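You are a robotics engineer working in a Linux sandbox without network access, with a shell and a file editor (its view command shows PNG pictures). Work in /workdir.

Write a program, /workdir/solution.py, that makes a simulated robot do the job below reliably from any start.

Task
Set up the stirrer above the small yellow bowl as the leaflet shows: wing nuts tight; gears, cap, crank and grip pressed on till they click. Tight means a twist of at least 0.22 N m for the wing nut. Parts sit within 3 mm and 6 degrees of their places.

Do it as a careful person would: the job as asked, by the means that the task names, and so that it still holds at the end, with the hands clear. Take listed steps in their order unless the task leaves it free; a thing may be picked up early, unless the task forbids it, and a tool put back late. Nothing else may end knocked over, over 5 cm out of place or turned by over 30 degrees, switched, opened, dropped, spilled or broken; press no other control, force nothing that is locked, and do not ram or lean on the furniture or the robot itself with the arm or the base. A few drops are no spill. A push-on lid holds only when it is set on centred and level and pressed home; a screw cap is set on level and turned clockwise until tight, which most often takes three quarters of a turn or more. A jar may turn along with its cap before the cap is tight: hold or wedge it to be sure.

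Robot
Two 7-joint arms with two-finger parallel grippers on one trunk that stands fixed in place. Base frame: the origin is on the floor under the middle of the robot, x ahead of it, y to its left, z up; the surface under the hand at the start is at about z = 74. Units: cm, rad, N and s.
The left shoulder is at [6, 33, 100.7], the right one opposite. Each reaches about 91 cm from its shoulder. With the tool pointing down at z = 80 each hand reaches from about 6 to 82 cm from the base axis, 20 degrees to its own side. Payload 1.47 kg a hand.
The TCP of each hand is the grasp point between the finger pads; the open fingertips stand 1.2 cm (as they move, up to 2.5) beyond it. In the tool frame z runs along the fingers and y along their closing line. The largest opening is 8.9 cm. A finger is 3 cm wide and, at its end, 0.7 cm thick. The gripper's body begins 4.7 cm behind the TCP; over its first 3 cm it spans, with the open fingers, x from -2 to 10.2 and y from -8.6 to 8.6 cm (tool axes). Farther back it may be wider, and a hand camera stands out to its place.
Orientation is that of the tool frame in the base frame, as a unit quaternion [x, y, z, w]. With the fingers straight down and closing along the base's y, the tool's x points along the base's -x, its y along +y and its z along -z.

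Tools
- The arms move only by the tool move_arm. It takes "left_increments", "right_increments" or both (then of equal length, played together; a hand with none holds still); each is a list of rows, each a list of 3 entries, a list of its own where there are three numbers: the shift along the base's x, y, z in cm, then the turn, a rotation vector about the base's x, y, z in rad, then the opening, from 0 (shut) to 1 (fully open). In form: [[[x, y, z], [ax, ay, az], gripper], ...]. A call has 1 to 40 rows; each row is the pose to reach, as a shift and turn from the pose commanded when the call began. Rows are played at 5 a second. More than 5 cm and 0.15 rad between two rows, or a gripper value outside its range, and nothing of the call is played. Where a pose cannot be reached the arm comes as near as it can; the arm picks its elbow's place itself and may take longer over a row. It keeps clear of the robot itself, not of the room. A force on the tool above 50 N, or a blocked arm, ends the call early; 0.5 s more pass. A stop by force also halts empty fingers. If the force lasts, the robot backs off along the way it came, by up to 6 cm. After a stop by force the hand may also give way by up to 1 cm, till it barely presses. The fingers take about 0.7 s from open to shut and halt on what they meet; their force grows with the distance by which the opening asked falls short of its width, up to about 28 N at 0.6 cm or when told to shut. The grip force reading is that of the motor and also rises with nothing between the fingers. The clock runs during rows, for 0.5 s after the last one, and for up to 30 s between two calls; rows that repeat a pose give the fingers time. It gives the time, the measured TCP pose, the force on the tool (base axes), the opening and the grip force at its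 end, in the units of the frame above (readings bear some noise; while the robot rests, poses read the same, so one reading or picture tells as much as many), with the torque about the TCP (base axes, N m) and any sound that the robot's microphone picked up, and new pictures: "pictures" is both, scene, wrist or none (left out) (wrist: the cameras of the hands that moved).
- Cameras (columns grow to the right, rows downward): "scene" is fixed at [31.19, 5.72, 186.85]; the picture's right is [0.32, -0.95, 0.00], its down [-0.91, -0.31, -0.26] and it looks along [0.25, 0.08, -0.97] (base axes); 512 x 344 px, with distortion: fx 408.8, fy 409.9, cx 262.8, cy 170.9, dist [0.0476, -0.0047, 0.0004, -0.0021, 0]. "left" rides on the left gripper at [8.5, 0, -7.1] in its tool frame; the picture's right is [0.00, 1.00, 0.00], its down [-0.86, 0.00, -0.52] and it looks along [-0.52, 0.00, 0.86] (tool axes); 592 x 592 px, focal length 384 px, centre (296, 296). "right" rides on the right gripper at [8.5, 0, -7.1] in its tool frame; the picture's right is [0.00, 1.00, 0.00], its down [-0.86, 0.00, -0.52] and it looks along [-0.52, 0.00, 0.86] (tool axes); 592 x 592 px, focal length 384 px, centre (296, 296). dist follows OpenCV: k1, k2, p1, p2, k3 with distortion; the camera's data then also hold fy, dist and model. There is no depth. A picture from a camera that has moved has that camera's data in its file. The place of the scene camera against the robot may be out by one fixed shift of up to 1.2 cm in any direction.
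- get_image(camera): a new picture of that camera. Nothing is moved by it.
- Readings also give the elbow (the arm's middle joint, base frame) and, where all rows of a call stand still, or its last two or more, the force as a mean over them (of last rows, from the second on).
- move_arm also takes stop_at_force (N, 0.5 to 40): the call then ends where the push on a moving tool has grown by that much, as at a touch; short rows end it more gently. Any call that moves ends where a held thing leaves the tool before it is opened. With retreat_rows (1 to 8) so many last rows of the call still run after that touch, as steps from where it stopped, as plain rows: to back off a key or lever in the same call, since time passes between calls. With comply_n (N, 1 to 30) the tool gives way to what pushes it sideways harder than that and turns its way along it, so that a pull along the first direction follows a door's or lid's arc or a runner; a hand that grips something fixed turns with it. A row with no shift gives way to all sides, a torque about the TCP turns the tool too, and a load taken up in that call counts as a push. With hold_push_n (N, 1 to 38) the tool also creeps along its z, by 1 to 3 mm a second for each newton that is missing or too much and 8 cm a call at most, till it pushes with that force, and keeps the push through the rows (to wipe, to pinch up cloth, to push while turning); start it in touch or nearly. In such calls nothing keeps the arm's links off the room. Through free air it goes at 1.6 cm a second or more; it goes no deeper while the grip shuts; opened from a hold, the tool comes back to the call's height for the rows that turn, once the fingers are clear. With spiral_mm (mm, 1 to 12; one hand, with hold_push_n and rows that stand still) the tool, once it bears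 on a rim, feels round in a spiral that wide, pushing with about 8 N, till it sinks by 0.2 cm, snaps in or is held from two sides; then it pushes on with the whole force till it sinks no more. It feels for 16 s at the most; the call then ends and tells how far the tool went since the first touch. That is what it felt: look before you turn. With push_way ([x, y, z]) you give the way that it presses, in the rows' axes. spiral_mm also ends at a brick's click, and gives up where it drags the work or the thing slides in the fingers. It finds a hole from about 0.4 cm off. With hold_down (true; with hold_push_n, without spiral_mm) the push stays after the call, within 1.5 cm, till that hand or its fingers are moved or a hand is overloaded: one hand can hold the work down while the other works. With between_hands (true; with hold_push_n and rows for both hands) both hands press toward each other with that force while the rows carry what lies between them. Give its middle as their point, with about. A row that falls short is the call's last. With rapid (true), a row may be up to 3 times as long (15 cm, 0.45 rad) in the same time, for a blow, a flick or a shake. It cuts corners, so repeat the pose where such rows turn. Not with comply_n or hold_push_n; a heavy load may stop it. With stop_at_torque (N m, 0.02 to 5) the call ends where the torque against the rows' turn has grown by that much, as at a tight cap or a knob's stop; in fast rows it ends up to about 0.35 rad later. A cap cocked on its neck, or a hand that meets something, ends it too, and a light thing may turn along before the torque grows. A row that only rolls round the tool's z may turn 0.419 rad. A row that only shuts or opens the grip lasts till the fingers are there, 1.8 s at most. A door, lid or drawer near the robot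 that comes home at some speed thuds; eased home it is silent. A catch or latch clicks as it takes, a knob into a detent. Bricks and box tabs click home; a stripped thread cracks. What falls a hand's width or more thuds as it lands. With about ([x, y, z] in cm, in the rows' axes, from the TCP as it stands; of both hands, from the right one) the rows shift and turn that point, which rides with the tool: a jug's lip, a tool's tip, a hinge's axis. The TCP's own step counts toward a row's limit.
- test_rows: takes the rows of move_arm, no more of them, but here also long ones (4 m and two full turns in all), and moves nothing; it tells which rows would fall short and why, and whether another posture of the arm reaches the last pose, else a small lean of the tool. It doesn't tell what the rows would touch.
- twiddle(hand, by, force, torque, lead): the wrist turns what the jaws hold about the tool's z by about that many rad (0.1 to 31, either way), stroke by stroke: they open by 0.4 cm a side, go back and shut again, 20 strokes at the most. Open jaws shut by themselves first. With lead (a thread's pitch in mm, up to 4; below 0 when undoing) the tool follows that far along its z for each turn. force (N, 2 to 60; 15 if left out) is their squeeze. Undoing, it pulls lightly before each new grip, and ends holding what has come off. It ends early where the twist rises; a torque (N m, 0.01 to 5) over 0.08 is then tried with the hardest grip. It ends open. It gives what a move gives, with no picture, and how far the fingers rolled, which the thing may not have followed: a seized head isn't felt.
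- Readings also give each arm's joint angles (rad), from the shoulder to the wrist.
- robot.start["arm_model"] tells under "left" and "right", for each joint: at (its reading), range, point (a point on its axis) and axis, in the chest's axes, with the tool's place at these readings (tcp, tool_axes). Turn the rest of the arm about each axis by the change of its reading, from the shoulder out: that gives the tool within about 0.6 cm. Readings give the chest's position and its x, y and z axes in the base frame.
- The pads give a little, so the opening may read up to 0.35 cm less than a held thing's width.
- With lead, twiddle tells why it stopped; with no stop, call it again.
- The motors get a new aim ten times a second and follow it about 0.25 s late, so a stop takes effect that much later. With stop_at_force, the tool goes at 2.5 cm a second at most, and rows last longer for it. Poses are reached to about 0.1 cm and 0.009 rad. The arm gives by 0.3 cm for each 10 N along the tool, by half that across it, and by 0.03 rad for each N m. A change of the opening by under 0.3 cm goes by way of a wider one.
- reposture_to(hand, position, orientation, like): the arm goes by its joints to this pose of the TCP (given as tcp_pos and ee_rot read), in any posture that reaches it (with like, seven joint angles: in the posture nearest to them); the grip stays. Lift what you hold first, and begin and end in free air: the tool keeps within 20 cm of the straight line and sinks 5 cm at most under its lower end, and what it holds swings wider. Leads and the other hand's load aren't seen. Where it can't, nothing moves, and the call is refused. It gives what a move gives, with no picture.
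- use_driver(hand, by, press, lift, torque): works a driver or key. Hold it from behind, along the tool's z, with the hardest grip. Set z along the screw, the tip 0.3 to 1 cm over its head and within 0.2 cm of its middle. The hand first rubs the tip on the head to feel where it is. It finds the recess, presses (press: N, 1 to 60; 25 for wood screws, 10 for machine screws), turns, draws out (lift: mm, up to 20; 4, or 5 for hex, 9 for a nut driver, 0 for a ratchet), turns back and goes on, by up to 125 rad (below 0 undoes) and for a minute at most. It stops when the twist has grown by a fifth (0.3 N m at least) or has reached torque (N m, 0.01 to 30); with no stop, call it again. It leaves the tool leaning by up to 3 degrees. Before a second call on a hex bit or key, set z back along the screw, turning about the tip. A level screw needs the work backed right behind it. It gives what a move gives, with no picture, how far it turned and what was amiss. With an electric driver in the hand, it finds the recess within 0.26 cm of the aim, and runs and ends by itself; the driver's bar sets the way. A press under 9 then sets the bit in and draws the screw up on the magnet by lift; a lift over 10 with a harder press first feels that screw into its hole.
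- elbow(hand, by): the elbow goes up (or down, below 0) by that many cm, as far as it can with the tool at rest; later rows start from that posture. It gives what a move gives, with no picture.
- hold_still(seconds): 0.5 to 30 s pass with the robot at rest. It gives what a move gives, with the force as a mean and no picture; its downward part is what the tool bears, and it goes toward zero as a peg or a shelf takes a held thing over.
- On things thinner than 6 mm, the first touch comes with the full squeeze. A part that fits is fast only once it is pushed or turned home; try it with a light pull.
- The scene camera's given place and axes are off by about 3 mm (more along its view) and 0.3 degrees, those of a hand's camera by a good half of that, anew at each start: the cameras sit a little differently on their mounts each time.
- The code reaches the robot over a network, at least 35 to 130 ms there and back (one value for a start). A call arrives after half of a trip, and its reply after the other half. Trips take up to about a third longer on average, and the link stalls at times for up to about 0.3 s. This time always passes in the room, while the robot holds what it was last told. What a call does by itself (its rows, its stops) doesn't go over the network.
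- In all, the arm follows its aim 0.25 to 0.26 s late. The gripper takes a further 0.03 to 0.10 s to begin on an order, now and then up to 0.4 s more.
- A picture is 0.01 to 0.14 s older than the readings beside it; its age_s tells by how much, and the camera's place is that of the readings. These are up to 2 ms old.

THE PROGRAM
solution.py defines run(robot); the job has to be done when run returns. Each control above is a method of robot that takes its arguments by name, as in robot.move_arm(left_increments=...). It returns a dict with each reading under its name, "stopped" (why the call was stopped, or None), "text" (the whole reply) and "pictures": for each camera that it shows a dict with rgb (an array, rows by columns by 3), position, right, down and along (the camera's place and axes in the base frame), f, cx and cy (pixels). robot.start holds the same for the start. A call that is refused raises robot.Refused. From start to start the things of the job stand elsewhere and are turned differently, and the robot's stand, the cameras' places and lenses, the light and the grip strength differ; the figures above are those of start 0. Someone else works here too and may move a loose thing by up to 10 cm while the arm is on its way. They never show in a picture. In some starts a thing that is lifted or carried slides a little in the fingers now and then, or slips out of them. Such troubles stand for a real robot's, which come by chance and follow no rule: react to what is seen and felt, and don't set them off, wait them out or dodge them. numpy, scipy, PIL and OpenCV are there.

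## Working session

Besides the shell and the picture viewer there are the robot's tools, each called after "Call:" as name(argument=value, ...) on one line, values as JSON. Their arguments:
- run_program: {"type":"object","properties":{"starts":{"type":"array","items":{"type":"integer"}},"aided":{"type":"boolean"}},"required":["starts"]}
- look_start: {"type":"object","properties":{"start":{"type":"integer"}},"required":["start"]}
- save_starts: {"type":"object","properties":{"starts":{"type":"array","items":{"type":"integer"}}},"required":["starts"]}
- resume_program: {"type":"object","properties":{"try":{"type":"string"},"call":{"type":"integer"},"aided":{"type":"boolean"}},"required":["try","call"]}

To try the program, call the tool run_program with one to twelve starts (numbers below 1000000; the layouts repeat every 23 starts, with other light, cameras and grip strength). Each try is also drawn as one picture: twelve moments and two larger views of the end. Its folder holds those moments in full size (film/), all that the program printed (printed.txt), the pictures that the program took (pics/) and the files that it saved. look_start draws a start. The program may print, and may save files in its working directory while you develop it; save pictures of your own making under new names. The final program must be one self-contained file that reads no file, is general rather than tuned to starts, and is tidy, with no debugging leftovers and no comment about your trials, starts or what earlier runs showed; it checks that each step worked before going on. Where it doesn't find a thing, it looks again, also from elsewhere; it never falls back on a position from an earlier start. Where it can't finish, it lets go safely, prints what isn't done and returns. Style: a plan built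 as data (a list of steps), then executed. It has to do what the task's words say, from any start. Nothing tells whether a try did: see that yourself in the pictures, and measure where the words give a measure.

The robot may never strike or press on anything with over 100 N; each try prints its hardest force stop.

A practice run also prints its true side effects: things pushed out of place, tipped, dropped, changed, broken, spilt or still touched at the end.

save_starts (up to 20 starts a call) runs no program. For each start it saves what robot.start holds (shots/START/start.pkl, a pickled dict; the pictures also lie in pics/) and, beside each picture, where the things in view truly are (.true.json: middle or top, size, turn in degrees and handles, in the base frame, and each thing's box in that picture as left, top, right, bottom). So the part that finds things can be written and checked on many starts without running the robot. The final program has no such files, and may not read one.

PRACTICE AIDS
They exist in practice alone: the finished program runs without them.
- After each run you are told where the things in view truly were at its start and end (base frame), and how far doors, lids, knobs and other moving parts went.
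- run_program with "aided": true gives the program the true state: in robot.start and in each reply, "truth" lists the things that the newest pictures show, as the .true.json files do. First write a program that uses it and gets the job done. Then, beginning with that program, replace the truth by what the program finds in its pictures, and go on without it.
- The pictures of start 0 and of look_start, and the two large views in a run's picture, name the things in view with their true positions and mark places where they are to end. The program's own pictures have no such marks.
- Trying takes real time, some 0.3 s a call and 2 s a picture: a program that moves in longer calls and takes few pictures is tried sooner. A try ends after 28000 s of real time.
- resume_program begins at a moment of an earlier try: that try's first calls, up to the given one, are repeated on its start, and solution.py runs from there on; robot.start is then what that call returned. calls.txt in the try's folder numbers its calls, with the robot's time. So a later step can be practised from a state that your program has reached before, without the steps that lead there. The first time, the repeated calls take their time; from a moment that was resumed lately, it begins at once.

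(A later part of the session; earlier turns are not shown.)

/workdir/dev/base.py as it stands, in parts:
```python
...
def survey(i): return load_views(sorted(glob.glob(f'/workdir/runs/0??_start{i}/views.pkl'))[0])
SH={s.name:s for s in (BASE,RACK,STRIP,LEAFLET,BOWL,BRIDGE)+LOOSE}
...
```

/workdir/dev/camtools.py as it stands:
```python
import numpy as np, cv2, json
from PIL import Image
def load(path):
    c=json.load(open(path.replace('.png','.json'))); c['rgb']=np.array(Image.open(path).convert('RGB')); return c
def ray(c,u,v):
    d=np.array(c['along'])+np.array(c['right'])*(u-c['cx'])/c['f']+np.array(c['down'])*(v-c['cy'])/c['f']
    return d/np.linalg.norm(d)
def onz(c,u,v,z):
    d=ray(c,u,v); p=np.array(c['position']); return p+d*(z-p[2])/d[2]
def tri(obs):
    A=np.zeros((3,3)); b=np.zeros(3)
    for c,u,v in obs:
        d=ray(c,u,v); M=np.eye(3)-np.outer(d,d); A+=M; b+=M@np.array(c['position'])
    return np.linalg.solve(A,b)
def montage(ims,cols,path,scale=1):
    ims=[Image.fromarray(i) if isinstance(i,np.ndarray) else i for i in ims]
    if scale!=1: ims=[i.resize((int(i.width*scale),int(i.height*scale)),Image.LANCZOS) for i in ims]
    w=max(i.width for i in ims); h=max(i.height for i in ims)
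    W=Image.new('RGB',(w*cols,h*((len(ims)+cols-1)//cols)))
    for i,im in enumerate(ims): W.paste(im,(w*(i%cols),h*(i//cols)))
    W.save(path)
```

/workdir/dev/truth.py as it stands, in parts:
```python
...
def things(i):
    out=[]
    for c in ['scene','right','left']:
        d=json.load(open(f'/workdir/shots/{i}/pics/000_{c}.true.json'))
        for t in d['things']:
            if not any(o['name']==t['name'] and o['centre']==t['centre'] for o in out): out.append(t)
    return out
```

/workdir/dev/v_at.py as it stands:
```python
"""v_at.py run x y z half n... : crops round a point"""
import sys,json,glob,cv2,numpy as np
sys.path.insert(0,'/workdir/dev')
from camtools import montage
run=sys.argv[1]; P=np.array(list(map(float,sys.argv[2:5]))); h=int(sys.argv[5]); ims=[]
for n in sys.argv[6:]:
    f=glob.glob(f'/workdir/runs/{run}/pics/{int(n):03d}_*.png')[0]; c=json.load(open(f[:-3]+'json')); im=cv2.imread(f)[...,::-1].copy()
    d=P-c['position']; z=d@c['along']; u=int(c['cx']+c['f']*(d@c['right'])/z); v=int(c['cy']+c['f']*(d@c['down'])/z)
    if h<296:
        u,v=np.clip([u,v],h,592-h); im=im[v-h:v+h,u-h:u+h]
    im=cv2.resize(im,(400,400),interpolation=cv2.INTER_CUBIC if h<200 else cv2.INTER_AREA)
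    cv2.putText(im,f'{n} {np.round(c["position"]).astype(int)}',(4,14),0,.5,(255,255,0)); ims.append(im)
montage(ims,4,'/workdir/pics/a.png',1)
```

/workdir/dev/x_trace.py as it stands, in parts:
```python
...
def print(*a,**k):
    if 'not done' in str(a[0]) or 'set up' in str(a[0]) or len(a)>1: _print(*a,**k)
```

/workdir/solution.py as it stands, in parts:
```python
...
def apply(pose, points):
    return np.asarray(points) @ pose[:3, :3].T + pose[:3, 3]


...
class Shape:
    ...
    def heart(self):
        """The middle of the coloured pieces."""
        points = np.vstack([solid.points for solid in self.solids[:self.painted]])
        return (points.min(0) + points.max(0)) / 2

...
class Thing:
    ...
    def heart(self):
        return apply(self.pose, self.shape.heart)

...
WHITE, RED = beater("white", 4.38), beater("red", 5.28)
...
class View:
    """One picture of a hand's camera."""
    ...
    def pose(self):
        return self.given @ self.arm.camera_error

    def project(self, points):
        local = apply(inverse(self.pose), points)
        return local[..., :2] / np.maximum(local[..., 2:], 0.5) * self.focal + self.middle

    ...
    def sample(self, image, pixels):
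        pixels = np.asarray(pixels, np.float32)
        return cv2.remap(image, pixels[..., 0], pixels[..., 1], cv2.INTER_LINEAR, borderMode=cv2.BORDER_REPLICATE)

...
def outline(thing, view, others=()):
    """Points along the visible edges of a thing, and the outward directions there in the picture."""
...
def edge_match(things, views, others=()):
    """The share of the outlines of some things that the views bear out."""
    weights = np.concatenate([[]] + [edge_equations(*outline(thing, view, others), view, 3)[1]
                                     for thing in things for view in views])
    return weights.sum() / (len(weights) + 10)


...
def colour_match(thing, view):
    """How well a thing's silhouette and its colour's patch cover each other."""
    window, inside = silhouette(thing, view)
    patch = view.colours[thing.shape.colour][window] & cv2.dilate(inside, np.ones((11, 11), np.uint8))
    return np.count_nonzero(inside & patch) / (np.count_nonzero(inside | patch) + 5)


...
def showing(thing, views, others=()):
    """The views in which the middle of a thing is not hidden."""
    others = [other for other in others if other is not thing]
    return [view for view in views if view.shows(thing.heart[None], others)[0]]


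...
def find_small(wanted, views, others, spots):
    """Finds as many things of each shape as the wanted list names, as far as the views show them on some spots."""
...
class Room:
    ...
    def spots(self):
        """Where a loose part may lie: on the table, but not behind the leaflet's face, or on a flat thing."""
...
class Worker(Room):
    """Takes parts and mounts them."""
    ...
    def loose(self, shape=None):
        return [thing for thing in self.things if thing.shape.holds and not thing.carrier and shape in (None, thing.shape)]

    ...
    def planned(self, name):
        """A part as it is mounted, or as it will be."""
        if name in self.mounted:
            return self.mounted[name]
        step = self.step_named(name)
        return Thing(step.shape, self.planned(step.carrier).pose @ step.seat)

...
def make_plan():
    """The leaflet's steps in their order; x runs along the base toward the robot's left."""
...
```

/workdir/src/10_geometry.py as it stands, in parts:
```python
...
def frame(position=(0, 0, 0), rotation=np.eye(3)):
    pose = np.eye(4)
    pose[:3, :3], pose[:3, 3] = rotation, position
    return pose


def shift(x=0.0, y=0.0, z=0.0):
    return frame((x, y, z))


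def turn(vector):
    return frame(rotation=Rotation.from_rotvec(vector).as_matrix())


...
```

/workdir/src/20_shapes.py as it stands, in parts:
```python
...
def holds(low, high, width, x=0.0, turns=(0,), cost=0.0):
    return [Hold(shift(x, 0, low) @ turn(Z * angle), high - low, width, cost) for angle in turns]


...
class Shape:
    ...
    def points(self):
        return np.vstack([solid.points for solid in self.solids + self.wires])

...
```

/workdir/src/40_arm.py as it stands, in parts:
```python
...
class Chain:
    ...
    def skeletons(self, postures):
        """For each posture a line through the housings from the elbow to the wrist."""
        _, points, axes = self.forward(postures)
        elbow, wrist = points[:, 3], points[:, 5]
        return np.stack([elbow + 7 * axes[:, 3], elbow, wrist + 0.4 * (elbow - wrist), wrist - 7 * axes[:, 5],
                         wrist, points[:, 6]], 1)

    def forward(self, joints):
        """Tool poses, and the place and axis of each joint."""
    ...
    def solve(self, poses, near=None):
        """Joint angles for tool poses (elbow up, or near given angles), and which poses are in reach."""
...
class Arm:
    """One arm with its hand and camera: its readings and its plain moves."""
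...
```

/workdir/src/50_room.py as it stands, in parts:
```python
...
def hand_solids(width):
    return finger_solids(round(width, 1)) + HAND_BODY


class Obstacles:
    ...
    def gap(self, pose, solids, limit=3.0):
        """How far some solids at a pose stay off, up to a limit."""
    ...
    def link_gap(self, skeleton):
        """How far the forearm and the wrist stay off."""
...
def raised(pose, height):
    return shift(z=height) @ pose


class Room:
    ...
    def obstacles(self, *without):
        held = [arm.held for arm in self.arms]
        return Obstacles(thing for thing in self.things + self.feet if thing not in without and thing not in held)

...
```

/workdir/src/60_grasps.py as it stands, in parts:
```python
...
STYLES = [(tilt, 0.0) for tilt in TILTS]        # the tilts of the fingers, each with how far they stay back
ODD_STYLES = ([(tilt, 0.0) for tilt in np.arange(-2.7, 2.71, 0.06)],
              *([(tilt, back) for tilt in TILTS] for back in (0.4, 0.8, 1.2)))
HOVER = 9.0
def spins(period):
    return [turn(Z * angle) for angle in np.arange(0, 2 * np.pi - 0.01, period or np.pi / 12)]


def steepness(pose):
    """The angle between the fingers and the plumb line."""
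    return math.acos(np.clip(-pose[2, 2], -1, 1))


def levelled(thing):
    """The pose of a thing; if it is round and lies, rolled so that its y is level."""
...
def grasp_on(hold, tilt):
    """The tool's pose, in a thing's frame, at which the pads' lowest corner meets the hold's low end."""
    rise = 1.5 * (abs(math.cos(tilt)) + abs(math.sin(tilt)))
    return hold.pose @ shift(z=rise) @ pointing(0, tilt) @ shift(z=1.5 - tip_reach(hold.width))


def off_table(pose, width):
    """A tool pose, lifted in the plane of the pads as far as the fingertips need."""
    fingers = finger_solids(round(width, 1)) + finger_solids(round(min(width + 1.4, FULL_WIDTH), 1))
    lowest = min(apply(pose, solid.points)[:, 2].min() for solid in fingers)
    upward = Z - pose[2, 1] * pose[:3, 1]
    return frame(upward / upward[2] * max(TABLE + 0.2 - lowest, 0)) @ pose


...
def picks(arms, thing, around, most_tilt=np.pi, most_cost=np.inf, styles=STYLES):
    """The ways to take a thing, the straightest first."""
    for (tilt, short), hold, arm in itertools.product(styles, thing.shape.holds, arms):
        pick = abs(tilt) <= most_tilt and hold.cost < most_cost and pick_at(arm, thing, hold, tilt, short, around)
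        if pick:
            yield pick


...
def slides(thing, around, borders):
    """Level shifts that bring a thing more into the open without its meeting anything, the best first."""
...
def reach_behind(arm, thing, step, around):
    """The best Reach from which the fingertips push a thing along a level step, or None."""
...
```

```bash
cd /workdir; sed -n '/^class Trouble/,$p' src/40_arm.py; grep -n -A22 "^def beater" src/20_shapes.py; grep -n "MAKESHIFT\|LAST_RESORT" src/20_shapes.py | head -4; grep -n -A4 "^RACK\|^HAND_BODY" src/20_shapes.py
```

```text
class Trouble(Exception):
    """A step did not go as planned; it may be tried again."""


class Chain:
    """An arm's kinematics, for many postures at once."""

    def __init__(self, start, name):
        model = start["arm_model"][name]
        axes, origin = np.array(start["chest axes"]).T, np.array(start["chest position"])
        self.zero, self.limits = np.array(model["at"]), np.array(model["range"])
        self.points = np.array(model["point"]) @ axes.T + origin
        self.axes = np.array([unit(axes @ axis) for axis in model["axis"]])
        self.points[6] += self.axes[6] * (self.axes[6] @ (self.points[5] - self.points[6]))
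        self.tool = frame(axes @ model["tcp"] + origin, axes @ np.array(model["tool_axes"]).T)
        self.roll_sense = np.sign(self.axes[6] @ self.tool[:3, 2])
        self.cross = [np.cross(np.eye(3), axis) for axis in self.axes]
        self.side = np.sign(self.points[0, 1])

    def elbow_room(self, joint_points):
        """How much nearer the elbow and the wrist might come to the other arm as it rests, seen from above."""
        shoulder, hand = self.points[0, :2] * (1, -1), PARKED[:2] * (1, -self.side)
        points = joint_points[..., 3:, :2] - shoulder
        along = np.clip(points @ (hand - shoulder) / np.sum((hand - shoulder) ** 2), 0, 1)
        return np.linalg.norm(points - along[..., None] * (hand - shoulder), axis=-1).min(-1) - 21

    def skeletons(self, postures):
        """For each posture a line through the housings from the elbow to the wrist."""
        _, points, axes = self.forward(postures)
        elbow, wrist = points[:, 3], points[:, 5]
        return np.stack([elbow + 7 * axes[:, 3], elbow, wrist + 0.4 * (elbow - wrist), wrist - 7 * axes[:, 5],
                         wrist, points[:, 6]], 1)

    def forward(self, joints):
        """Tool poses, and the place and axis of each joint."""
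        rotation, offset = np.tile(np.eye(3), (len(joints), 1, 1)), np.zeros((len(joints), 3))
        points, axes = [], []
        for point, axis, cross, angle in zip(self.points, self.axes, self.cross, (joints - self.zero).T):
            points.append(rotation @ point + offset)
            axes.append(rotation @ axis)
            angle = angle[:, None, None]
            rotation = rotation @ (np.eye(3) + np.sin(angle) * cross + (1 - np.cos(angle)) * (cross @ cross))
            offset = points[-1] - rotation @ point
        poses = np.tile(np.eye(4), (len(joints), 1, 1))
        poses[:, :3, :3], poses[:, :3, 3] = rotation, offset
        return poses @ self.tool, np.stack(points, 1), np.stack(axes, 1)

    def solve(self, poses, near=None):
        """Joint angles for tool poses (elbow up, or near given angles), and which poses are in reach."""
        poses = np.reshape(poses, (-1, 4, 4))
        rest = np.tile([0, 0.1, 0, 1.9, 0, 1.3, 0], (len(poses), 1))
        wrist = poses[:, :3, 3] - 24.7 * poses[:, :3, 2] - self.points[0]
        rest[:, 0] = np.arctan2(wrist[:, 1], wrist[:, 0]) * self.axes[0, 2]
        if near is None:
            joints = rest.copy()
            left = np.swapaxes(self.forward(joints)[0][:, :3, :3], 1, 2) @ poses[:, :3, :3]
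            joints[:, 6] = self.roll_sense * np.arctan2(left[:, 1, 0] - left[:, 0, 1], left[:, 0, 0] + left[:, 1, 1])
        else:
            joints = np.array(np.broadcast_to(near, rest.shape))
        for count in range(32 if near is None else 16):
            now, points, axes = self.forward(joints)
            spin = Rotation.from_matrix(poses[:, :3, :3] @ np.swapaxes(now[:, :3, :3], 1, 2)).as_rotvec()
            miss = np.c_[(poses - now)[:, :3, 3] / 30, spin]
            columns = np.concatenate([np.cross(axes, now[:, None, :3, 3] - points) / 30, axes], 2)
            jacobian = np.swapaxes(columns, 1, 2)
            step = (rest - joints) * (0.1, 0, 0.4, 0, 0.15, 0, 0) * (near is None and count < 22)
            wanted = miss[..., None] - jacobian @ step[..., None]
            step += (columns @ np.linalg.solve(jacobian @ columns + 1e-3 * np.eye(6), wanted))[..., 0]
            joints += step / np.maximum(1, np.abs(step).max(1, keepdims=True) / 0.35)
            joints[:, :6] = np.clip(joints[:, :6], self.limits[:6, 0] + 0.1, self.limits[:6, 1] - 0.1)
            joints[:, [3, 5]] = np.maximum(joints[:, [3, 5]], (0.6, 0.25))
        if near is None:
            joints[:, 6] = wrap(joints[:, 6])
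        within = (np.linalg.norm(miss, axis=1) < 2e-3) & (np.abs(joints[:, 6]) < self.limits[6, 1] - 0.12)
        return joints, within & (self.elbow_room(points) > 3)


class Arm:
    """One arm with its hand and camera: its readings and its plain moves."""

    def __init__(self, robot, name):
        self.robot, self.name = robot, name
        self.chain = Chain(robot.start, name)
        self.camera_error, self.camera_offset, self.tint = np.eye(4), np.zeros(3), (0.2, -0.33)
        self.held, self.grasp, self.source = None, None, None
        self.shunned, self.snapped, self.bumped = [], False, False
        self.note(robot.start)
        self.opening = self.width
        self.camera_offset = View(robot.start["pictures"][name], self).tool[:3, 3] - self.pose[:3, 3]

    def note(self, reply):
        reading = {key[len(self.name) + 1:]: value for key, value in reply.items() if key.startswith(self.name)}
        self.pose = frame(reading["tcp_pos"], Rotation.from_quat(reading["ee_rot"]).as_matrix())
        self.commanded = self.pose
        self.joints, self.width = np.array(reading["joint angles"]), reading["gripper_width"]
        self.force = np.array(reading.get("mean force", reading["ft_force"]))
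        self.torque = np.array(reading["wrist_torque"])
        self.stopped = reply["stopped"]
        self.snapped |= any(sound in reply["text"].partition("heard:")[2] for sound in ("snap", "click"))
        if self.held:
            self.held.pose = self.pose @ inverse(self.grasp)

    def play(self, steps, opening=None, **options):
        """Plays rows, each a shift and a turn from the commanded pose, with one opening in cm or one for each."""
        openings = np.broadcast_to(self.opening if opening is None else opening, len(steps))
        self.opening, last = openings[-1], moved(self.commanded, steps[-1])
        rows = [[step[:3].tolist(), step[3:].tolist(), float(min(width / FULL_WIDTH, 1))]
                for step, width in zip(steps, openings)]
        self.note(self.robot.move_arm(**{self.name + "_increments": rows}, **options))
        miss = (last - self.pose)[:3, 3]
        if not self.stopped:    # the motors move in steps, so most of a small miss does not last
            self.commanded = frame(0.65 * miss * (np.abs(miss) < 0.2)) @ self.pose

    def follow(self, poses, opening=None, **options):
        self.play([difference(pose, self.commanded) for pose in poses], opening, **options)

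    def glide(self, goal, pace=3.0, opening=None, rest=1, **options):
        """Goes straight to a pose, by at most pace cm a row, easing in and out."""
        step = difference(goal, self.commanded)
        count = int(min(36, max(np.linalg.norm(step[:3]) / pace, np.linalg.norm(step[3:]) / 0.1))) + 1
        shares = np.arange(1, count + 1) / count
        shares -= 0.4 * np.sin(2 * np.pi * shares) / (2 * np.pi)
        self.play(np.outer(np.r_[shares, np.ones(rest)], step), opening, **options)

    def aim(self, goal, **options):
        """Goes to a pose and takes up what is left of the way."""
        self.glide(goal, **options)
        for _ in range(2):
            if not self.stopped and np.linalg.norm(difference(goal, self.pose) * (1, 1, 0.5, 12, 12, 12)) > 0.12:
                self.glide(goal)

    def set_width(self, width):
        self.play(STILL, width)

    def sweep(self, postures):
        """Takes the tool, at an even and moderate speed, along the path that it has in some postures."""
        poses = self.chain.forward(postures)[0]
        steps = np.array([difference(new, old) for old, new in zip(poses, poses[1:])]).reshape(-1, 2, 3)
        ends = np.r_[0, np.cumsum((np.linalg.norm(steps, axis=2) / (4.2, 0.125)).max(1) + 1e-6)]
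        calls = int(ends[-1] / 36) + 1
        rows = np.arange(int(ends[-1] / calls) + 3)
        shares = np.cumsum(np.minimum(np.minimum(rows + 1, len(rows) - rows), 3))
        for call in range(calls):
            along = (call + shares / shares[-1]) * ends[-1] / calls
            poses = self.chain.forward(np.array([np.interp(along, ends, angles) for angles in postures.T]).T)[0]
            self.follow(poses)
            self.check_way()
            if not self.is_at(poses[-1]):
                return

    def swing(self, goal, joints):
        """Goes to a pose by the joints, or else along the tool's path on that way."""
        orientation = Rotation.from_matrix(goal[:3, :3]).as_quat()
        try:
            self.note(self.robot.reposture_to(hand=self.name, position=goal[:3, 3].tolist(),
                                              orientation=orientation.tolist(), like=joints.tolist()))
        except self.robot.Refused:
            self.sweep(np.linspace(self.joints, joints, 30))
        self.check_way()

    def is_at(self, goal):
        return alike(goal, self.pose, 1.2)

    @property
    def slipped(self):
        return bool(self.held) and (self.width < 0.25 or "left the tool" in (self.stopped or ""))

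    def check_way(self):
        """Raises Trouble if the last move was stopped or the load is gone."""
        if self.slipped:
            raise Trouble(f"the {self.held.shape.name} slipped out")
        if self.stopped:
            self.bumped = True
            raise Trouble(f"the {self.name} arm was stopped: {self.stopped}")

    def picture(self):
        return View(self.robot.get_image(camera=self.name)["pictures"][self.name], self)


113:def beater(colour, top):
114-    solids = [lathe((FLANGE, 0), (FLANGE, 1.4)), lathe((1.35, -1.4), (1.59, -1.15), (1.59, 0)),
115-              pin(1.4, top), lathe((0.23, -5.6), (0.23, -1.4))]
116-    cage = lathe((0.3, -11.1), (1.1, -10.1), (1.3, -7), (0.25, -5.6))
117-    grips = (holds(1.65, top, 0.78) + holds(0.25, 1.4, 3.96, cost=0.3) + holds(-0.8, 1.4, 3.96, cost=0.2)
118-             + holds(-5.2, -1.6, 0.55, cost=MAKESHIFT) + holds(-10, -7, 2.3, cost=LAST_RESORT))
119-    return Shape(colour + " beater", solids, [], colour, 2, ((1.485, 0), (0, 0)), wires=[cage], holds=grips,
120-                 tips=tips(top, 0))
121-
122-
123-def wing(side):
124-    points = [(0.7, 0.25), (1.5, 0.3), (2.1, 1.35), (2.05, 2.15), (1.35, 2.2), (0.7, 1.25)]
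125-    return Solid([(side * x, y, z) for x, z in points for y in (-0.16, 0.16)])
126-
127-
128-BASE = Shape("base", [slab(-14.92, 14.92, 7.43, 0.75, 0, PLATE_TOP)]
129-             + [pin(PLATE_TOP, ROD_TOP, x) for x in (-ROD_SPREAD, ROD_SPREAD)],
130-             [circle(6.85, 1.8), circle(5.98, 1.8)], period=np.pi, tips=tips(ROD_TOP, -ROD_SPREAD, ROD_SPREAD),
131-             floor=(14.9, 7.4, PLATE_TOP))
132-RACK = Shape("rack", [box((-8.2, 8.2), (-2.8, 2.8), zs) for zs in ((11.3, 12.5), (0, 0.5))]
133-             + [box(xs, (-2.8, 2.8), (0.5, 11.3)) for xs in ((-8.2, -7.2), (7.2, 8.2))],
134-             [circle(1.73, 12.5, x) for x in (-3.7, 3.7)], period=np.pi)
135-STRIP = Shape("peg strip", [box((-11, 11), (-2.4, 2.4), (0, 0.8))], period=np.pi,
3:MAKESHIFT, LAST_RESORT = 1.0, 2.5    # the costs of holds that serve only to lay a thing over, and of those it may swing in
118:             + holds(-5.2, -1.6, 0.55, cost=MAKESHIFT) + holds(-10, -7, 2.3, cost=LAST_RESORT))
151:               holds=[holds(0.2, 1.2, 5.16, x, cost=0.1 * abs(x) + LAST_RESORT * (abs(x) > 3))[0]
161:            holds=holds(0.3, 1.2, 1.78) + holds(0.9, 2.2, 4.2, 0, (QUARTER,), MAKESHIFT)
132:RACK = Shape("rack", [box((-8.2, 8.2), (-2.8, 2.8), zs) for zs in ((11.3, 12.5), (0, 0.5))]
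133-             + [box(xs, (-2.8, 2.8), (0.5, 11.3)) for xs in ((-8.2, -7.2), (7.2, 8.2))],
134-             [circle(1.73, 12.5, x) for x in (-3.7, 3.7)], period=np.pi)
135-STRIP = Shape("peg strip", [box((-11, 11), (-2.4, 2.4), (0, 0.8))], period=np.pi,
136-              wires=[lathe((0.33, 0.8), (0.33, 2.2), x=x) for x in (8, 2.04, -3.48)]
--
209:HAND_BODY = [Solid(corners((-2.1, 2.1), (-4.6, 4.6), (-4.7,)), corners((-3.1, 3.1), (-5.4, 5.4), (-7,)),
210-                   corners((-4, 4), (-5.4, 5.4), (-16,))),
211-             box((-6, -3), (-1.8, 1.8), (-12.8, -8.4)),
212-             Solid(corners((7.3, 10.6), (-1.6, 1.6), (-9.6, -6.2)), corners((3,), (-1, 1), (-13.2, -11))),
213-             lathe((4.7, -15), (4.7, -31))]
```

View /workdir/runs/040_start414/film/11_2196s.png

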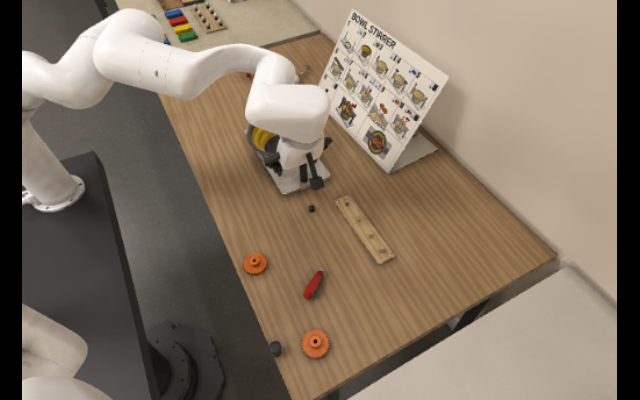

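```bash
cd /workdir; export OMP_NUM_THREADS=1 OPENBLAS_NUM_THREADS=1; cp -r src src_old12; cp solution.py dev/solution_040.py; cat > dev/replay.py <<'EOF'
exec(open('/workdir/dev/base.py').read())
import time
def pic(w,run,n):
    f=glob.glob(f'/workdir/runs/{run}/pics/{n:03d}_*.png')[0]; c=json.load(open(f[:-3]+'json'))
    arm=w.right if 'right' in f else w.left
    return View(dict(c,position=np.array(c['position']),rgb=cv2.imread(f)[...,::-1]),arm)
def world(run):
    st=pickle.load(open('/workdir/shots/%s/start.pkl'%run.split('start')[1],'rb'))
    w=Worker(types.SimpleNamespace(start=st),make_plan()); cache=f'/workdir/runs/{run}/world.pkl'
    if not os.path.exists(cache):
        ns=iter(sorted({int(os.path.basename(f)[:3]) for f in glob.glob(f'/workdir/runs/{run}/pics/*.png')})[1:])
        for a in w.arms: a.glide=lambda *a,**k:None
        w.look=lambda *a,**k:pic(w,run,next(ns))
        w.survey()
        pickle.dump(([(t.shape.name,t.pose,t.merit) for t in w.things],[(a.camera_error,a.tint) for a in w.arms],w.wood_votes,w.borders),open(cache,'wb'))
        return world(run)
    T,A,w.wood_votes,w.borders=pickle.load(open(cache,'rb'))
    for n,p,m in T: t=Thing(SH[n],p); t.merit=m; w.things.append(t)
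    for a,(e,t) in zip(w.arms,A): a.camera_error,a.tint=e,t
    w.base,w.leaflet=w.things[:2]; w.mounted['base']=w.base
    return w
def build(w,count):
    for step in w.plan[:count]:
        t=next(iter(w.loose(step.shape)),None)
        if not t: t=Thing(step.shape,np.eye(4)); w.things.append(t)
        t.pose=w.planned(step.name).pose; t.carrier=w.mounted[step.carrier]; w.mounted[step.name]=t
EOF
cat > /tmp/a.py <<'EOF'
exec(open('/workdir/dev/replay.py').read())
run=sys.argv[1]; w=world(run)
for t in w.things: print(t.shape.name,t.heart.round(1),round(t.merit,2),end='; ')
print()
white=w.loose(WHITE)[0]; w.things.remove(white)
def tryit(ns):
    t0=time.time(); V=[pic(w,run,n) for n in ns]; F=find_small([WHITE],V,w.things,w.spots())
    for t in F:
        S=showing(t,V,w.things); line = np.outer(np.r_[-10.5:-2:0.4, 2:4.5:0.4], Z)
        print(ns,t.heart.round(1),t.pose[:3,2].round(2),'merit %.2f edge %.2f'%(t.merit,edge_match([t],S,w.things)),'col',[round(colour_match(t,v),2) for v in S],'glit',[round(float(v.sample(v.glitter, v.project(apply(t.pose, line))[None]).mean()),2) for v in S],'n',[len(outline(t,v,w.things)[0]) for v in S],round(time.time()-t0))
    if not F: print(ns,'none',round(time.time()-t0))
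    return F
if '412' in run:
    for ns in (44,47),(94,97),(102,104),(111,113),(120,122): tryit(ns)
    build(w,10)
    for ns in (530,532),(537,539),(543,545),(548,550),(555,557): tryit(ns)
else:
    F=tryit((67,69)); pickle.dump(F[0].pose,open('/tmp/w414.pkl','wb'))
    build(w,10)
    for ns in (457,460),(462,464),(466,468),(471,473),(476,478),(545,547),(749,751): tryit(ns)
EOF
python /tmp/a.py 040_start412 > /tmp/o1 2>&1 & python /tmp/a.py 040_start414 > /tmp/o2 2>&1; wait; cat /tmp/o1 /tmp/o2; python dev/v_at.py 040_start412 84 49 75 296 30 36 41 44; sed -n 24,48p runs/040_start412/calls.txt | tr '\n' ';'
```

```text
base [50.  20.  81.7] 0.0; leaflet [81.2 17.6 87.4] 0.0; bowl [41.6 51.  81.9] 0.0; bridge [34.  20.1 74.6] 0.0; rack [57.  49.1 80.2] 0.0; peg strip [ 56.9 -11.   74.4] 0.0; pillar [ 49.1 -13.2  78.1] 0.8; rim clamp [44.9 -5.7 74.5] 0.8; pillar [ 45.7 -20.6  78.1] 0.77; crank [47.3 -4.4 75. ] 0.76; rim clamp [ 30.9 -20.2  74.5] 0.75; grip [39.5  6.3 75.5] 0.73; spacer [62.2 13.3 75.1] 0.73; cap [51.  -7.7 74.7] 0.7; gear [ 46.2 -27.7  75. ] 0.67; gear [34.9 -6.8 75. ] 0.67; spacer [ 72.5 -12.   75.1] 0.65; red beater [61.2 54.8 76. ] 0.63; white beater [38.8 36.1 76.1] 0.61; wing nut [65.5 -2.3 75.1] 0.6; wing nut [27.7 -5.9 75.1] 0.57; 
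(44, 47) [32.2 44.9 76. ] [0.67 0.74 0.09] merit 0.60 edge 0.68 col [np.float64(0.76)] glit [0.59] n [119] 35
(94, 97) [44.4 25.6 76. ] [0.31 0.95 0.09] merit 0.30 edge 0.16 col [np.float64(0.68), np.float64(0.65)] glit [0.18, 0.2] n [99, 123] 47
(102, 104) [44.4 15.2 77.4] [ 0.32 -0.95  0.09] merit 0.33 edge 0.19 col [np.float64(0.7), np.float64(0.7)] glit [0.14, 0.2] n [145, 150] 49
(111, 113) [44.1  7.4 76. ] [ 1.   -0.    0.09] merit 0.32 edge 0.17 col [np.float64(0.75), np.float64(0.71)] glit [0.11, 0.11] n [121, 110] 47
(120, 122) [45.6 21.4 86.5] [ 0. -0.  1.] merit 0.32 edge 0.15 col [np.float64(0.83), np.float64(0.8)] glit [0.2, 0.2] n [102, 101] 49
(530, 532) [58.7 30.9 85.1] [-0.  0.  1.] merit 0.33 edge 0.20 col [np.float64(0.59), np.float64(0.74)] glit [0.19, 0.12] n [170, 145] 29
(537, 539) [71.4 16.4 76. ] [-0.06 -0.99  0.09] merit 0.41 edge 0.37 col [np.float64(0.6), np.float64(0.49)] glit [0.29, 0.42] n [46, 103] 32
(543, 545) [71.6  2.9 77.7] [-0.18 -0.98  0.07] merit 0.32 edge 0.22 col [np.float64(0.55), np.float64(0.59)] glit [0.47, 0.46] n [116, 162] 38
(548, 550) [32.1 44.9 76. ] [0.73 0.68 0.09] merit 0.55 edge 0.45 col [np.float64(0.85), np.float64(0.77)] glit [0.96, 0.94] n [151, 148] 0
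(555, 557) [32.1 45.  76. ] [0.71 0.7  0.09] merit 0.58 edge 0.48 col [np.float64(0.77), np.float64(0.92)] glit [0.8, 0.68] n [145, 153] 0
base [66.4 17.7 81.7] 0.0; leaflet [96.1 17.8 87.4] 0.0; bowl [53.  51.7 81.9] 0.0; bridge [52.2 15.1 74.6] 0.0; rack [72.  44.  80.2] 0.0; peg strip [ 71.9 -16.   74.4] 0.0; crank [ 53.6 -24.3  74.9] 0.7; pillar [78.4 -7.3 78.1] 0.7; white beater [80.  46.3 76. ] 0.67; rim clamp [ 44.9 -22.7  74.5] 0.67; pillar [ 59.2 -10.5  78.1] 0.65; spacer [ 51.4 -13.6  75.1] 0.64; cap [63.2 -4.5 74.7] 0.64; spacer [ 50.4 -18.4  75.1] 0.62; gear [ 44.  -12.7  75. ] 0.62; rim clamp [ 73.  -34.2  74.5] 0.61; red beater [71.6 60.7 76. ] 0.6; gear [ 48.  -36.1  75. ] 0.58; grip [ 40.3 -33.5  75.5] 0.49; wing nut [ 61.7 -25.8  75.1] 0.44; wing nut [ 68.1 -12.7  75.1] 0.43; 
(67, 69) [83.1 48.3 76. ] [-0.83 -0.56  0.09] merit 0.74 edge 0.72 col [np.float64(0.94), np.float64(0.93)] glit [0.5, 0.49] n [155, 154] 1
(457, 460) [62.4 34.5 85.1] [ 0. -0.  1.] merit 0.30 edge 0.18 col [np.float64(0.81), np.float64(0.45)] glit [0.11, 0.14] n [143, 159] 22
(462, 464) none 4
(466, 468) [59.9 12.1 77.4] [ 0.33 -0.94  0.09] merit 0.31 edge 0.23 col [np.float64(0.6)] glit [0.24] n [112] 17
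(471, 473) [68.8  3.  77.4] [0.91 0.41 0.09] merit 0.38 edge 0.24 col [np.float64(0.71), np.float64(0.73)] glit [0.13, 0.15] n [99, 93] 16
(476, 478) none 1
(545, 547) [85.6 25.3 76. ] [-0.13  0.99  0.09] merit 0.37 edge 0.33 col [np.float64(0.61)] glit [0.19] n [41] 33
(749, 751) none 1
24 64.4 s reposture_to;25 64.5 s get_image;26 65.9 s move_arm;27 68.7 s move_arm;28 71.3 s move_arm;29 72.5 s move_arm;30 72.7 s get_image;31 75.1 s move_arm;32 76.3 s move_arm;33 77.5 s reposture_to;34 77.6 s get_image;35 80.6 s reposture_to;36 80.7 s get_image;37 112.2 s reposture_to;38 112.4 s get_image;39 113.7 s move_arm;40 116.7 s move_arm;41 117.7 s move_arm;42 118.7 s move_arm;43 121.3 s move_arm;44 123.0 s move_arm;45 123.2 s get_image;46 125.0 s move_arm;47 127.2 s move_arm;48 131.0 s move_arm;
```

View /workdir/pics/a.png

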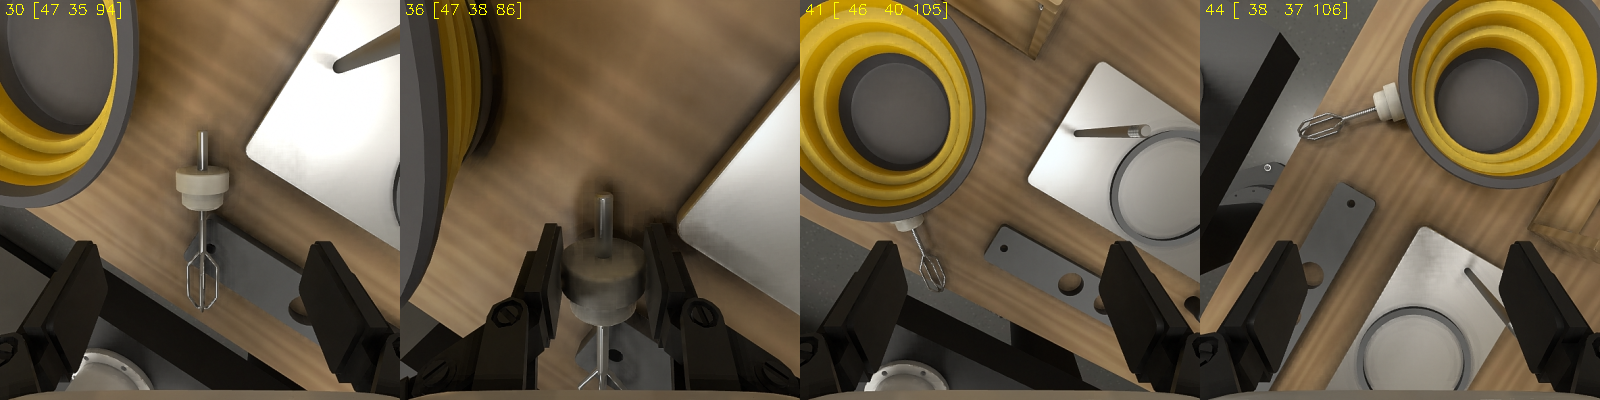

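```bash
cd /workdir; export OMP_NUM_THREADS=1 OPENBLAS_NUM_THREADS=1; cat > /tmp/b.py <<'EOF'
exec(open('/workdir/dev/replay.py').read())
w=world('040_start414'); white=w.loose(WHITE)[0]; arm=w.left
print(arm.chain.points[0], w.things[4].pose[:3,0])
def report():
    around=w.obstacles(white)
    for k,styles in enumerate((STYLES,*ODD_STYLES)):
        t0=time.time(); P=sorted(picks(w.arms,white,around,styles=styles),key=lambda p:p.cost)
        print(k,len(P),round(time.time()-t0),[(WHITE.holds.index(p.hold),round(p.cost,2),round(steepness(p.reach.pose),2),p.reach.pose[:3,3].round(1).tolist()) for p in P[:5]])
report()
white.pose=pickle.load(open('/tmp/w414.pkl','rb')); build(w,10); report()
around=w.obstacles(white); pose=levelled(white)
rows=[]
for h,hold in enumerate(WHITE.holds):
    for tilt in np.arange(-2.9,2.9,0.1):
        for spin in spins(0):
            tool=pose@spin@grasp_on(hold,tilt)
            if steepness(tool)<1.3 and abs(tool[2,1])<0.6:
                tool=off_table(tool,hold.width); rows.append((h,tilt,tool))
J,ok=arm.chain.solve([r[2] for r in rows])
J2,ok2=arm.chain.solve([r[2]@shift(z=-HOVER) for r in rows],near=J)
out=[]
for (h,tilt,tool),j,o,o2 in zip(rows,J,ok,ok2):
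    if o:
        g=around.gap(raised(tool,.8),hand_solids(WHITE.holds[h].width+1.4),3); lg=around.link_gap(arm.chain.skeletons(j[None])[0])
        out.append((min(g,lg-1),h,round(tilt,1),round(steepness(tool),2),round(tool[2,1],2),round(g,1),round(lg,1),bool(o2),j.round(2)))
for h in range(5):
    for r in sorted([o for o in out if o[1]==h],key=lambda o:-o[0])[:4]: print(*r[1:])
print(arm.chain.limits)
EOF
python /tmp/b.py
```

```text
[  5.987  33.012 100.7  ] [0.002 1.    0.001]
0 0 2 []
1 0 6 []
2 0 2 []
3 1 1 [(4, np.float64(3.38), 0.48, [85.8, 50.3, 77.1])]
4 1 1 [(4, np.float64(3.44), 0.48, [85.6, 50.2, 77.3])]
0 0 1 []
1 0 5 []
2 0 1 []
3 0 1 []
4 0 1 []
0 1.2 0.38 -0.26 -1.1 1.9 True [-0.03  1.25 -0.11  0.7  -0.29  1.08  0.59]
0 -1.2 0.38 0.26 -1.1 1.9 True [-0.03  1.25 -0.11  0.7  -0.29  1.08 -2.55]
0 1.3 0.18 0.0 -1.2 4.8 True [-0.15  1.18 -0.03  0.8  -0.06  0.99  0.47]
0 1.1 0.46 -0.26 -1.3 -0.2 True [ 0.    1.11 -0.15  0.99 -0.36  0.86  0.68]
1 1.1 0.46 -0.26 -1.1 0.3 True [-0.02  1.19 -0.14  0.84 -0.34  0.92  0.64]
1 1.2 0.28 0.0 -1.2 2.8 True [-0.13  1.14 -0.05  0.92 -0.11  0.83  0.51]
1 -1.2 0.28 0.0 -1.3 2.8 True [-0.13  1.14 -0.05  0.92 -0.11  0.83 -2.63]
1 -1.1 0.46 0.26 -1.3 0.3 True [-0.02  1.19 -0.14  0.84 -0.34  0.92 -2.5 ]
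2 1.2 0.28 0.0 -0.5 3.3 True [-0.14  1.21 -0.04  0.79 -0.1   0.88  0.49]
2 1.1 0.46 -0.26 -0.4 0.5 True [-0.04  1.27 -0.13  0.69 -0.33  0.99  0.61]
2 1.3 0.32 0.26 -0.9 8.1 True [-0.26  1.2   0.06  0.81  0.15  0.87  0.31]
2 1.4 0.53 0.5 -1.0 6.2 True [-0.38  1.24  0.16  0.75  0.4   0.96  0.11]
3 -1.0 0.48 0.0 0.3 0.8 True [-0.13  1.27 -0.09  0.76 -0.19  0.68 -2.57]
3 1.0 0.48 0.0 0.3 0.8 True [-0.13  1.27 -0.09  0.76 -0.19  0.68  0.57]
3 1.1 0.46 0.26 -0.3 3.9 True [-0.25  1.25  0.04  0.8   0.08  0.65  0.37]
3 -1.1 0.46 -0.26 -0.3 3.9 True [-0.25  1.25  0.04  0.8   0.08  0.65 -2.78]
4 0.9 0.75 0.5 0.2 -0.2 False [-0.34  1.33  0.18  0.8   0.27  0.32  0.22]
4 -0.9 0.75 -0.5 0.2 -0.2 False [-0.34  1.33  0.18  0.8   0.27  0.32 -2.92]
4 -0.8 0.72 -0.26 -0.4 -2.0 False [-0.21  1.35 -0.05  0.77 -0.07  0.31 -2.58]
4 0.8 0.72 0.26 -0.4 -2.0 False [-0.21  1.35 -0.05  0.77 -0.07  0.31  0.56]
[[-3.054  3.054]
 [-2.025  2.059]
 [-3.054  3.054]
 [-0.052  3.159]
 [-3.054  3.054]
 [-1.658  3.107]
 [-3.054  3.054]]
```

```bash
cd /workdir; export OMP_NUM_THREADS=1 OPENBLAS_NUM_THREADS=1; cat > /tmp/c.py <<'EOF'
import sys
src=open('/workdir/dev/replay.py').read()
exec(src)
lim=sys.argv[1]
exec(open('/workdir/src/40_arm.py').read().replace('(0.6, 0.25)',lim)); Arm.trace=lambda *a,**k:None
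w=world('040_start414'); white=w.loose(WHITE)[0]; arm=w.left
for q in (0,0.1,.2,.3,.4,.5,.6,.8,1.0):
    _,P,_=arm.chain.forward(np.array([[0,1,0,q,0,1,0.]])); print(q,round(np.linalg.norm(P[0,5]-P[0,1]),2),end='; ')
print()
def report():
    around=w.obstacles(white)
    for k,styles in enumerate((STYLES,*ODD_STYLES)):
        t0=time.time(); P=sorted(picks(w.arms,white,around,styles=styles),key=lambda p:p.cost)
        print(k,len(P),round(time.time()-t0),[(WHITE.holds.index(p.hold),float(round(p.cost,2)),round(steepness(p.reach.pose),2),p.reach.pose[:3,3].round(1).tolist(),arm.chain.solve(p.reach.pose)[0][0][[3,5]].round(2).tolist()) for p in P[:4]])
report()
white.pose=pickle.load(open('/tmp/w414.pkl','rb')); build(w,10); report()
around=w.obstacles(white)
S=slides(white,around,w.borders); print(len(S),[s.round(0)[:2].tolist() for s in S[:40]]); print([s.round(0)[:2].tolist() for s in S if reach_behind(arm,white,s,around)])
EOF
python /tmp/c.py "(0.35, 0.25)" > /tmp/o1 2>&1 & python /tmp/c.py "(0.2, 0.15)" > /tmp/o2 2>&1; wait; cat /tmp/o1 /tmp/o2
```

```text
0 63.61; 0.1 64.17; 0.2 64.57; 0.3 64.81; 0.4 64.89; 0.5 64.81; 0.6 64.57; 0.8 63.6; 1.0 62.01; 
0 1 2 [(4, 3.38, 0.48, [86.1, 50.5, 77.1], [0.51, 0.79])]
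1 0 6 []
2 1 2 [(4, 3.32, 0.48, [86.0, 50.4, 77.1], [0.58, 0.76])]
3 1 1 [(4, 3.38, 0.48, [85.8, 50.3, 77.1], [0.63, 0.74])]
4 1 1 [(4, 3.44, 0.48, [85.6, 50.2, 77.3], [0.68, 0.72])]
0 0 1 []
1 0 6 []
2 0 1 []
3 0 1 []
4 0 1 []
19 [[3.0, 0.0], [3.0, 1.0], [2.0, 2.0], [1.0, -3.0], [2.0, -2.0], [3.0, -1.0], [5.0, 0.0], [5.0, 2.0], [5.0, -2.0], [7.0, 0.0], [6.0, 3.0], [4.0, 4.0], [10.0, 0.0], [9.0, 4.0], [7.0, 7.0], [6.0, -3.0], [-0.0, -3.0], [5.0, 5.0], [10.0, 10.0]]
[]
0 63.61; 0.1 64.17; 0.2 64.57; 0.3 64.81; 0.4 64.89; 0.5 64.81; 0.6 64.57; 0.8 63.6; 1.0 62.01; 
0 1 2 [(4, 3.38, 0.48, [86.1, 50.5, 77.1], [0.51, 0.79])]
1 0 6 []
2 1 2 [(4, 3.32, 0.48, [86.0, 50.4, 77.1], [0.58, 0.76])]
3 1 1 [(4, 3.38, 0.48, [85.8, 50.3, 77.1], [0.63, 0.74])]
4 1 1 [(4, 3.44, 0.48, [85.6, 50.2, 77.3], [0.68, 0.72])]
0 0 1 []
1 0 6 []
2 0 1 []
3 0 1 []
4 0 1 []
19 [[3.0, 0.0], [3.0, 1.0], [2.0, 2.0], [1.0, -3.0], [2.0, -2.0], [3.0, -1.0], [5.0, 0.0], [5.0, 2.0], [5.0, -2.0], [7.0, 0.0], [6.0, 3.0], [4.0, 4.0], [10.0, 0.0], [9.0, 4.0], [7.0, 7.0], [6.0, -3.0], [-0.0, -3.0], [5.0, 5.0], [10.0, 10.0]]
[]
```

```bash
cd /workdir; export OMP_NUM_THREADS=1 OPENBLAS_NUM_THREADS=1; for d in runs/*; do n=${d##*start}; if [ $((n%23)) = 0 ] && [ "${d:5:3}" -ge 015 ]; then echo "$d: $(grep -a -E '^(clearing|white beater|red beater|not done|the stirrer)' $d/printed.txt | cut -c1-70 | head -4 | tr '\n' '|')"; fi; done 2>/dev/null
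cat > /tmp/c.py <<'EOF'
import sys
exec(open('/workdir/dev/replay.py').read())
lim=sys.argv[1]
exec(open('/workdir/src/40_arm.py').read().replace('(0.6, 0.25)',lim)); Arm.trace=lambda *a,**k:None
w=world('040_start414'); white=w.loose(WHITE)[0]; arm=w.left
P0=white.pose; build(w,10); around=w.obstacles(white)
def spins(period): return [turn(Z * angle) for angle in np.arange(0, 2 * np.pi - 0.01, period or np.pi / 36)]
for d in range(0,9):
    white.pose=frame(-d*P0[:3,2]*(1,1,0))@P0; t0=time.time()
    P=sorted(picks([arm],white,around,styles=[(t,b) for t in np.arange(0.6,1.7,0.06) for b in (0,0.4)]),key=lambda p:p.cost)
    print(d,len(P),round(time.time()-t0),[(WHITE.holds.index(p.hold),float(round(p.cost,2)),round(steepness(p.reach.pose),2),float(p.reach.pose[2,1].round(2)),p.reach.pose[:3,3].round(1).tolist()) for p in P[:2]])
white.pose=pickle.load(open('/tmp/w414.pkl','rb'))
for b in 0,0.4:
    P=sorted(picks([arm],white,around,styles=[(t,b) for t in np.arange(0.6,1.7,0.06)]),key=lambda p:p.cost)
    print('real',len(P),[(WHITE.holds.index(p.hold),float(round(p.cost,2)),round(steepness(p.reach.pose),2),float(p.reach.pose[2,1].round(2)),p.reach.pose[:3,3].round(1).tolist()) for p in P[:3]])
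EOF
python /tmp/c.py "(0.6, 0.25)" > /tmp/o1 2>&1 & python /tmp/c.py "(0.5, 0.25)" > /tmp/o2 2>&1; wait; cat /tmp/o1 /tmp/o2
```

```text
runs/022_start46: the stirrer is set up|
runs/025_start92: the stirrer is set up|
runs/028_start115: the stirrer is set up|
runs/034_start322: the stirrer is set up|
runs/035_start345: the stirrer is set up|
runs/037_start345: not done: left pillar, right pillar, left rim clamp, right rim clamp, |
runs/040_start414: clearing: the white beater slipped out|white beater: there is no way to take the white beater|white beater: the white beater is not where it was|white beater: the white beater is not where it was|
0 2 7 [(4, 3.34, 0.47, 0.09, [86.0, 50.7, 77.3]), (4, 3.38, 0.47, 0.09, [85.9, 50.6, 77.3])]
1 3 6 [(4, 3.39, 0.53, 0.09, [86.8, 51.2, 77.3]), (4, 3.45, 0.53, 0.09, [86.6, 51.1, 77.3])]
2 1 6 [(4, 3.7, 0.55, 0.17, [87.3, 51.8, 77.5])]
3 0 5 []
4 0 5 []
5 1 5 [(2, 1.79, 0.35, -0.09, [82.9, 48.2, 77.2])]
6 4 5 [(2, 1.73, 0.41, -0.09, [83.7, 48.7, 77.2]), (2, 1.73, 0.34, 0.0, [83.6, 48.8, 77.3])]
7 6 5 [(2, 1.72, 0.4, 0.0, [84.3, 49.3, 77.3]), (2, 1.75, 0.4, 0.0, [84.4, 49.4, 77.0])]
8 6 4 [(2, 1.14, 0.41, 0.09, [85.2, 50.0, 77.2]), (2, 1.28, 0.41, 0.09, [85.1, 49.9, 77.3])]
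real 0 []
real 0 []
0 4 7 [(4, 3.34, 0.47, 0.09, [86.0, 50.7, 77.3]), (4, 3.38, 0.47, 0.09, [85.9, 50.6, 77.3])]
1 4 6 [(4, 3.39, 0.53, 0.09, [86.8, 51.2, 77.3]), (4, 3.45, 0.53, 0.09, [86.6, 51.1, 77.3])]
2 2 6 [(4, 3.7, 0.55, 0.17, [87.3, 51.8, 77.5]), (4, 3.76, 0.55, 0.17, [87.5, 51.9, 77.5])]
3 0 6 []
4 0 5 []
5 1 5 [(2, 1.79, 0.35, -0.09, [82.9, 48.2, 77.2])]
6 4 5 [(2, 1.73, 0.41, -0.09, [83.7, 48.7, 77.2]), (2, 1.73, 0.34, 0.0, [83.6, 48.8, 77.3])]
7 7 5 [(2, 1.39, 0.35, 0.09, [84.4, 49.5, 77.2]), (2, 1.72, 0.4, 0.0, [84.3, 49.3, 77.3])]
8 10 4 [(2, 1.14, 0.41, 0.09, [85.2, 50.0, 77.2]), (2, 1.28, 0.41, 0.09, [85.1, 49.9, 77.3])]
real 0 []
real 0 []
```

```bash
cd /workdir; export OMP_NUM_THREADS=1 OPENBLAS_NUM_THREADS=1; cat > /tmp/c.py <<'EOF'
import sys
exec(open('/workdir/dev/replay.py').read())
w=world('040_start414'); white=w.loose(WHITE)[0]; arm=w.left
WHITE.holds+=holds(-2.4,1.4,3.96,cost=1.5)+holds(-3.5,0,3.18,cost=1.5)
P0=white.pose; build(w,10); around=w.obstacles(white); N=int(sys.argv[1])
def spins(period): return [turn(Z * angle) for angle in np.arange(0, 2 * np.pi - 0.01, period or np.pi / N)]
for d in [*np.arange(0,7,.5),-1]:
    white.pose=frame(-d*P0[:3,2]*(1,1,0))@P0 if d>=0 else pickle.load(open('/tmp/w414.pkl','rb')); t0=time.time()
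    for k,styles in enumerate((STYLES,*ODD_STYLES)):
        P=sorted(picks([arm],white,around,styles=styles),key=lambda p:p.cost)
        if P: break
    print(d,k,len(P),round(time.time()-t0),[(WHITE.holds.index(p.hold),float(round(p.cost,2)),round(steepness(p.reach.pose),2),float(p.reach.pose[2,1].round(2)),p.reach.pose[:3,3].round(1).tolist()) for p in P[:2]])
EOF
python /tmp/c.py 12 > /tmp/o1 2>&1 & python /tmp/c.py 24 > /tmp/o2 2>&1; wait; cat /tmp/o1 /tmp/o2; grep -n -B1 -A12 "^def holds\|^class Hold" src/20_shapes.py | head -40
```

```text
0.0 3 1 12 [(4, 3.38, 0.48, 0.0, [85.8, 50.3, 77.1])]
0.5 4 0 14 []
1.0 4 0 14 []
1.5 1 1 9 [(4, 3.69, 0.53, 0.26, [87.0, 51.9, 77.6])]
2.0 4 0 13 []
2.5 4 0 13 []
3.0 4 0 14 []
3.5 4 0 13 []
4.0 4 0 13 []
4.5 1 1 8 [(6, 2.86, 0.4, 0.0, [84.6, 49.5, 77.1])]
5.0 4 0 13 []
5.5 1 1 8 [(5, 3.04, 0.4, 0.0, [84.5, 49.4, 77.0])]
6.0 1 1 8 [(2, 1.82, 0.34, 0.0, [83.7, 48.9, 77.0])]
6.5 1 1 8 [(5, 2.83, 0.46, 0.0, [85.3, 50.0, 77.0])]
-1 4 0 12 []
0.0 1 1 13 [(4, 3.94, 0.48, 0.13, [86.0, 50.8, 77.4])]
0.5 0 1 2 [(4, 3.85, 0.5, 0.13, [86.4, 51.0, 77.4])]
1.0 1 1 12 [(4, 3.97, 0.54, 0.13, [86.7, 51.3, 77.4])]
1.5 1 2 12 [(4, 3.57, 0.54, 0.13, [87.2, 51.6, 77.4]), (4, 3.69, 0.53, 0.26, [87.0, 51.9, 77.6])]
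2.0 4 0 18 []
2.5 4 0 18 []
3.0 4 0 18 []
3.5 4 0 17 []
4.0 4 0 17 []
4.5 1 2 12 [(6, 2.82, 0.37, 0.13, [84.5, 49.7, 77.3]), (6, 2.86, 0.4, 0.0, [84.6, 49.5, 77.1])]
5.0 4 0 17 []
5.5 1 3 11 [(5, 2.78, 0.37, 0.13, [84.5, 49.6, 77.3]), (6, 2.79, 0.42, 0.13, [85.3, 50.2, 77.3])]
6.0 1 2 10 [(2, 1.27, 0.42, -0.13, [83.7, 48.7, 77.3]), (2, 1.82, 0.34, 0.0, [83.7, 48.9, 77.0])]
6.5 1 3 11 [(5, 2.76, 0.42, 0.13, [85.2, 50.1, 77.3]), (5, 2.83, 0.46, 0.0, [85.3, 50.0, 77.0])]
-1 4 0 18 []
6-@dataclass(eq=False)
7:class Hold:
8-    """A line on a thing along which the pads can close on it: z runs up the line and y across it."""
9-
10-    pose: np.ndarray
11-    length: float
12-    width: float
13-    cost: float = 0.0
14-
15-
16:def holds(low, high, width, x=0.0, turns=(0,), cost=0.0):
17-    return [Hold(shift(x, 0, low) @ turn(Z * angle), high - low, width, cost) for angle in turns]
18-
19-
20-@dataclass(eq=False)
21-class Shape:
22-    """A kind of thing, in its own frame; z is up once it is in its place."""
23-
24-    name: str
25-    solids: list                                # convex pieces; the first `painted` bear the colour
26-    rims: list = field(default_factory=list)    # edges in faces that look along z, or against it if at z = 0
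27-    colour: str = ""
28-    painted: int = 9
```

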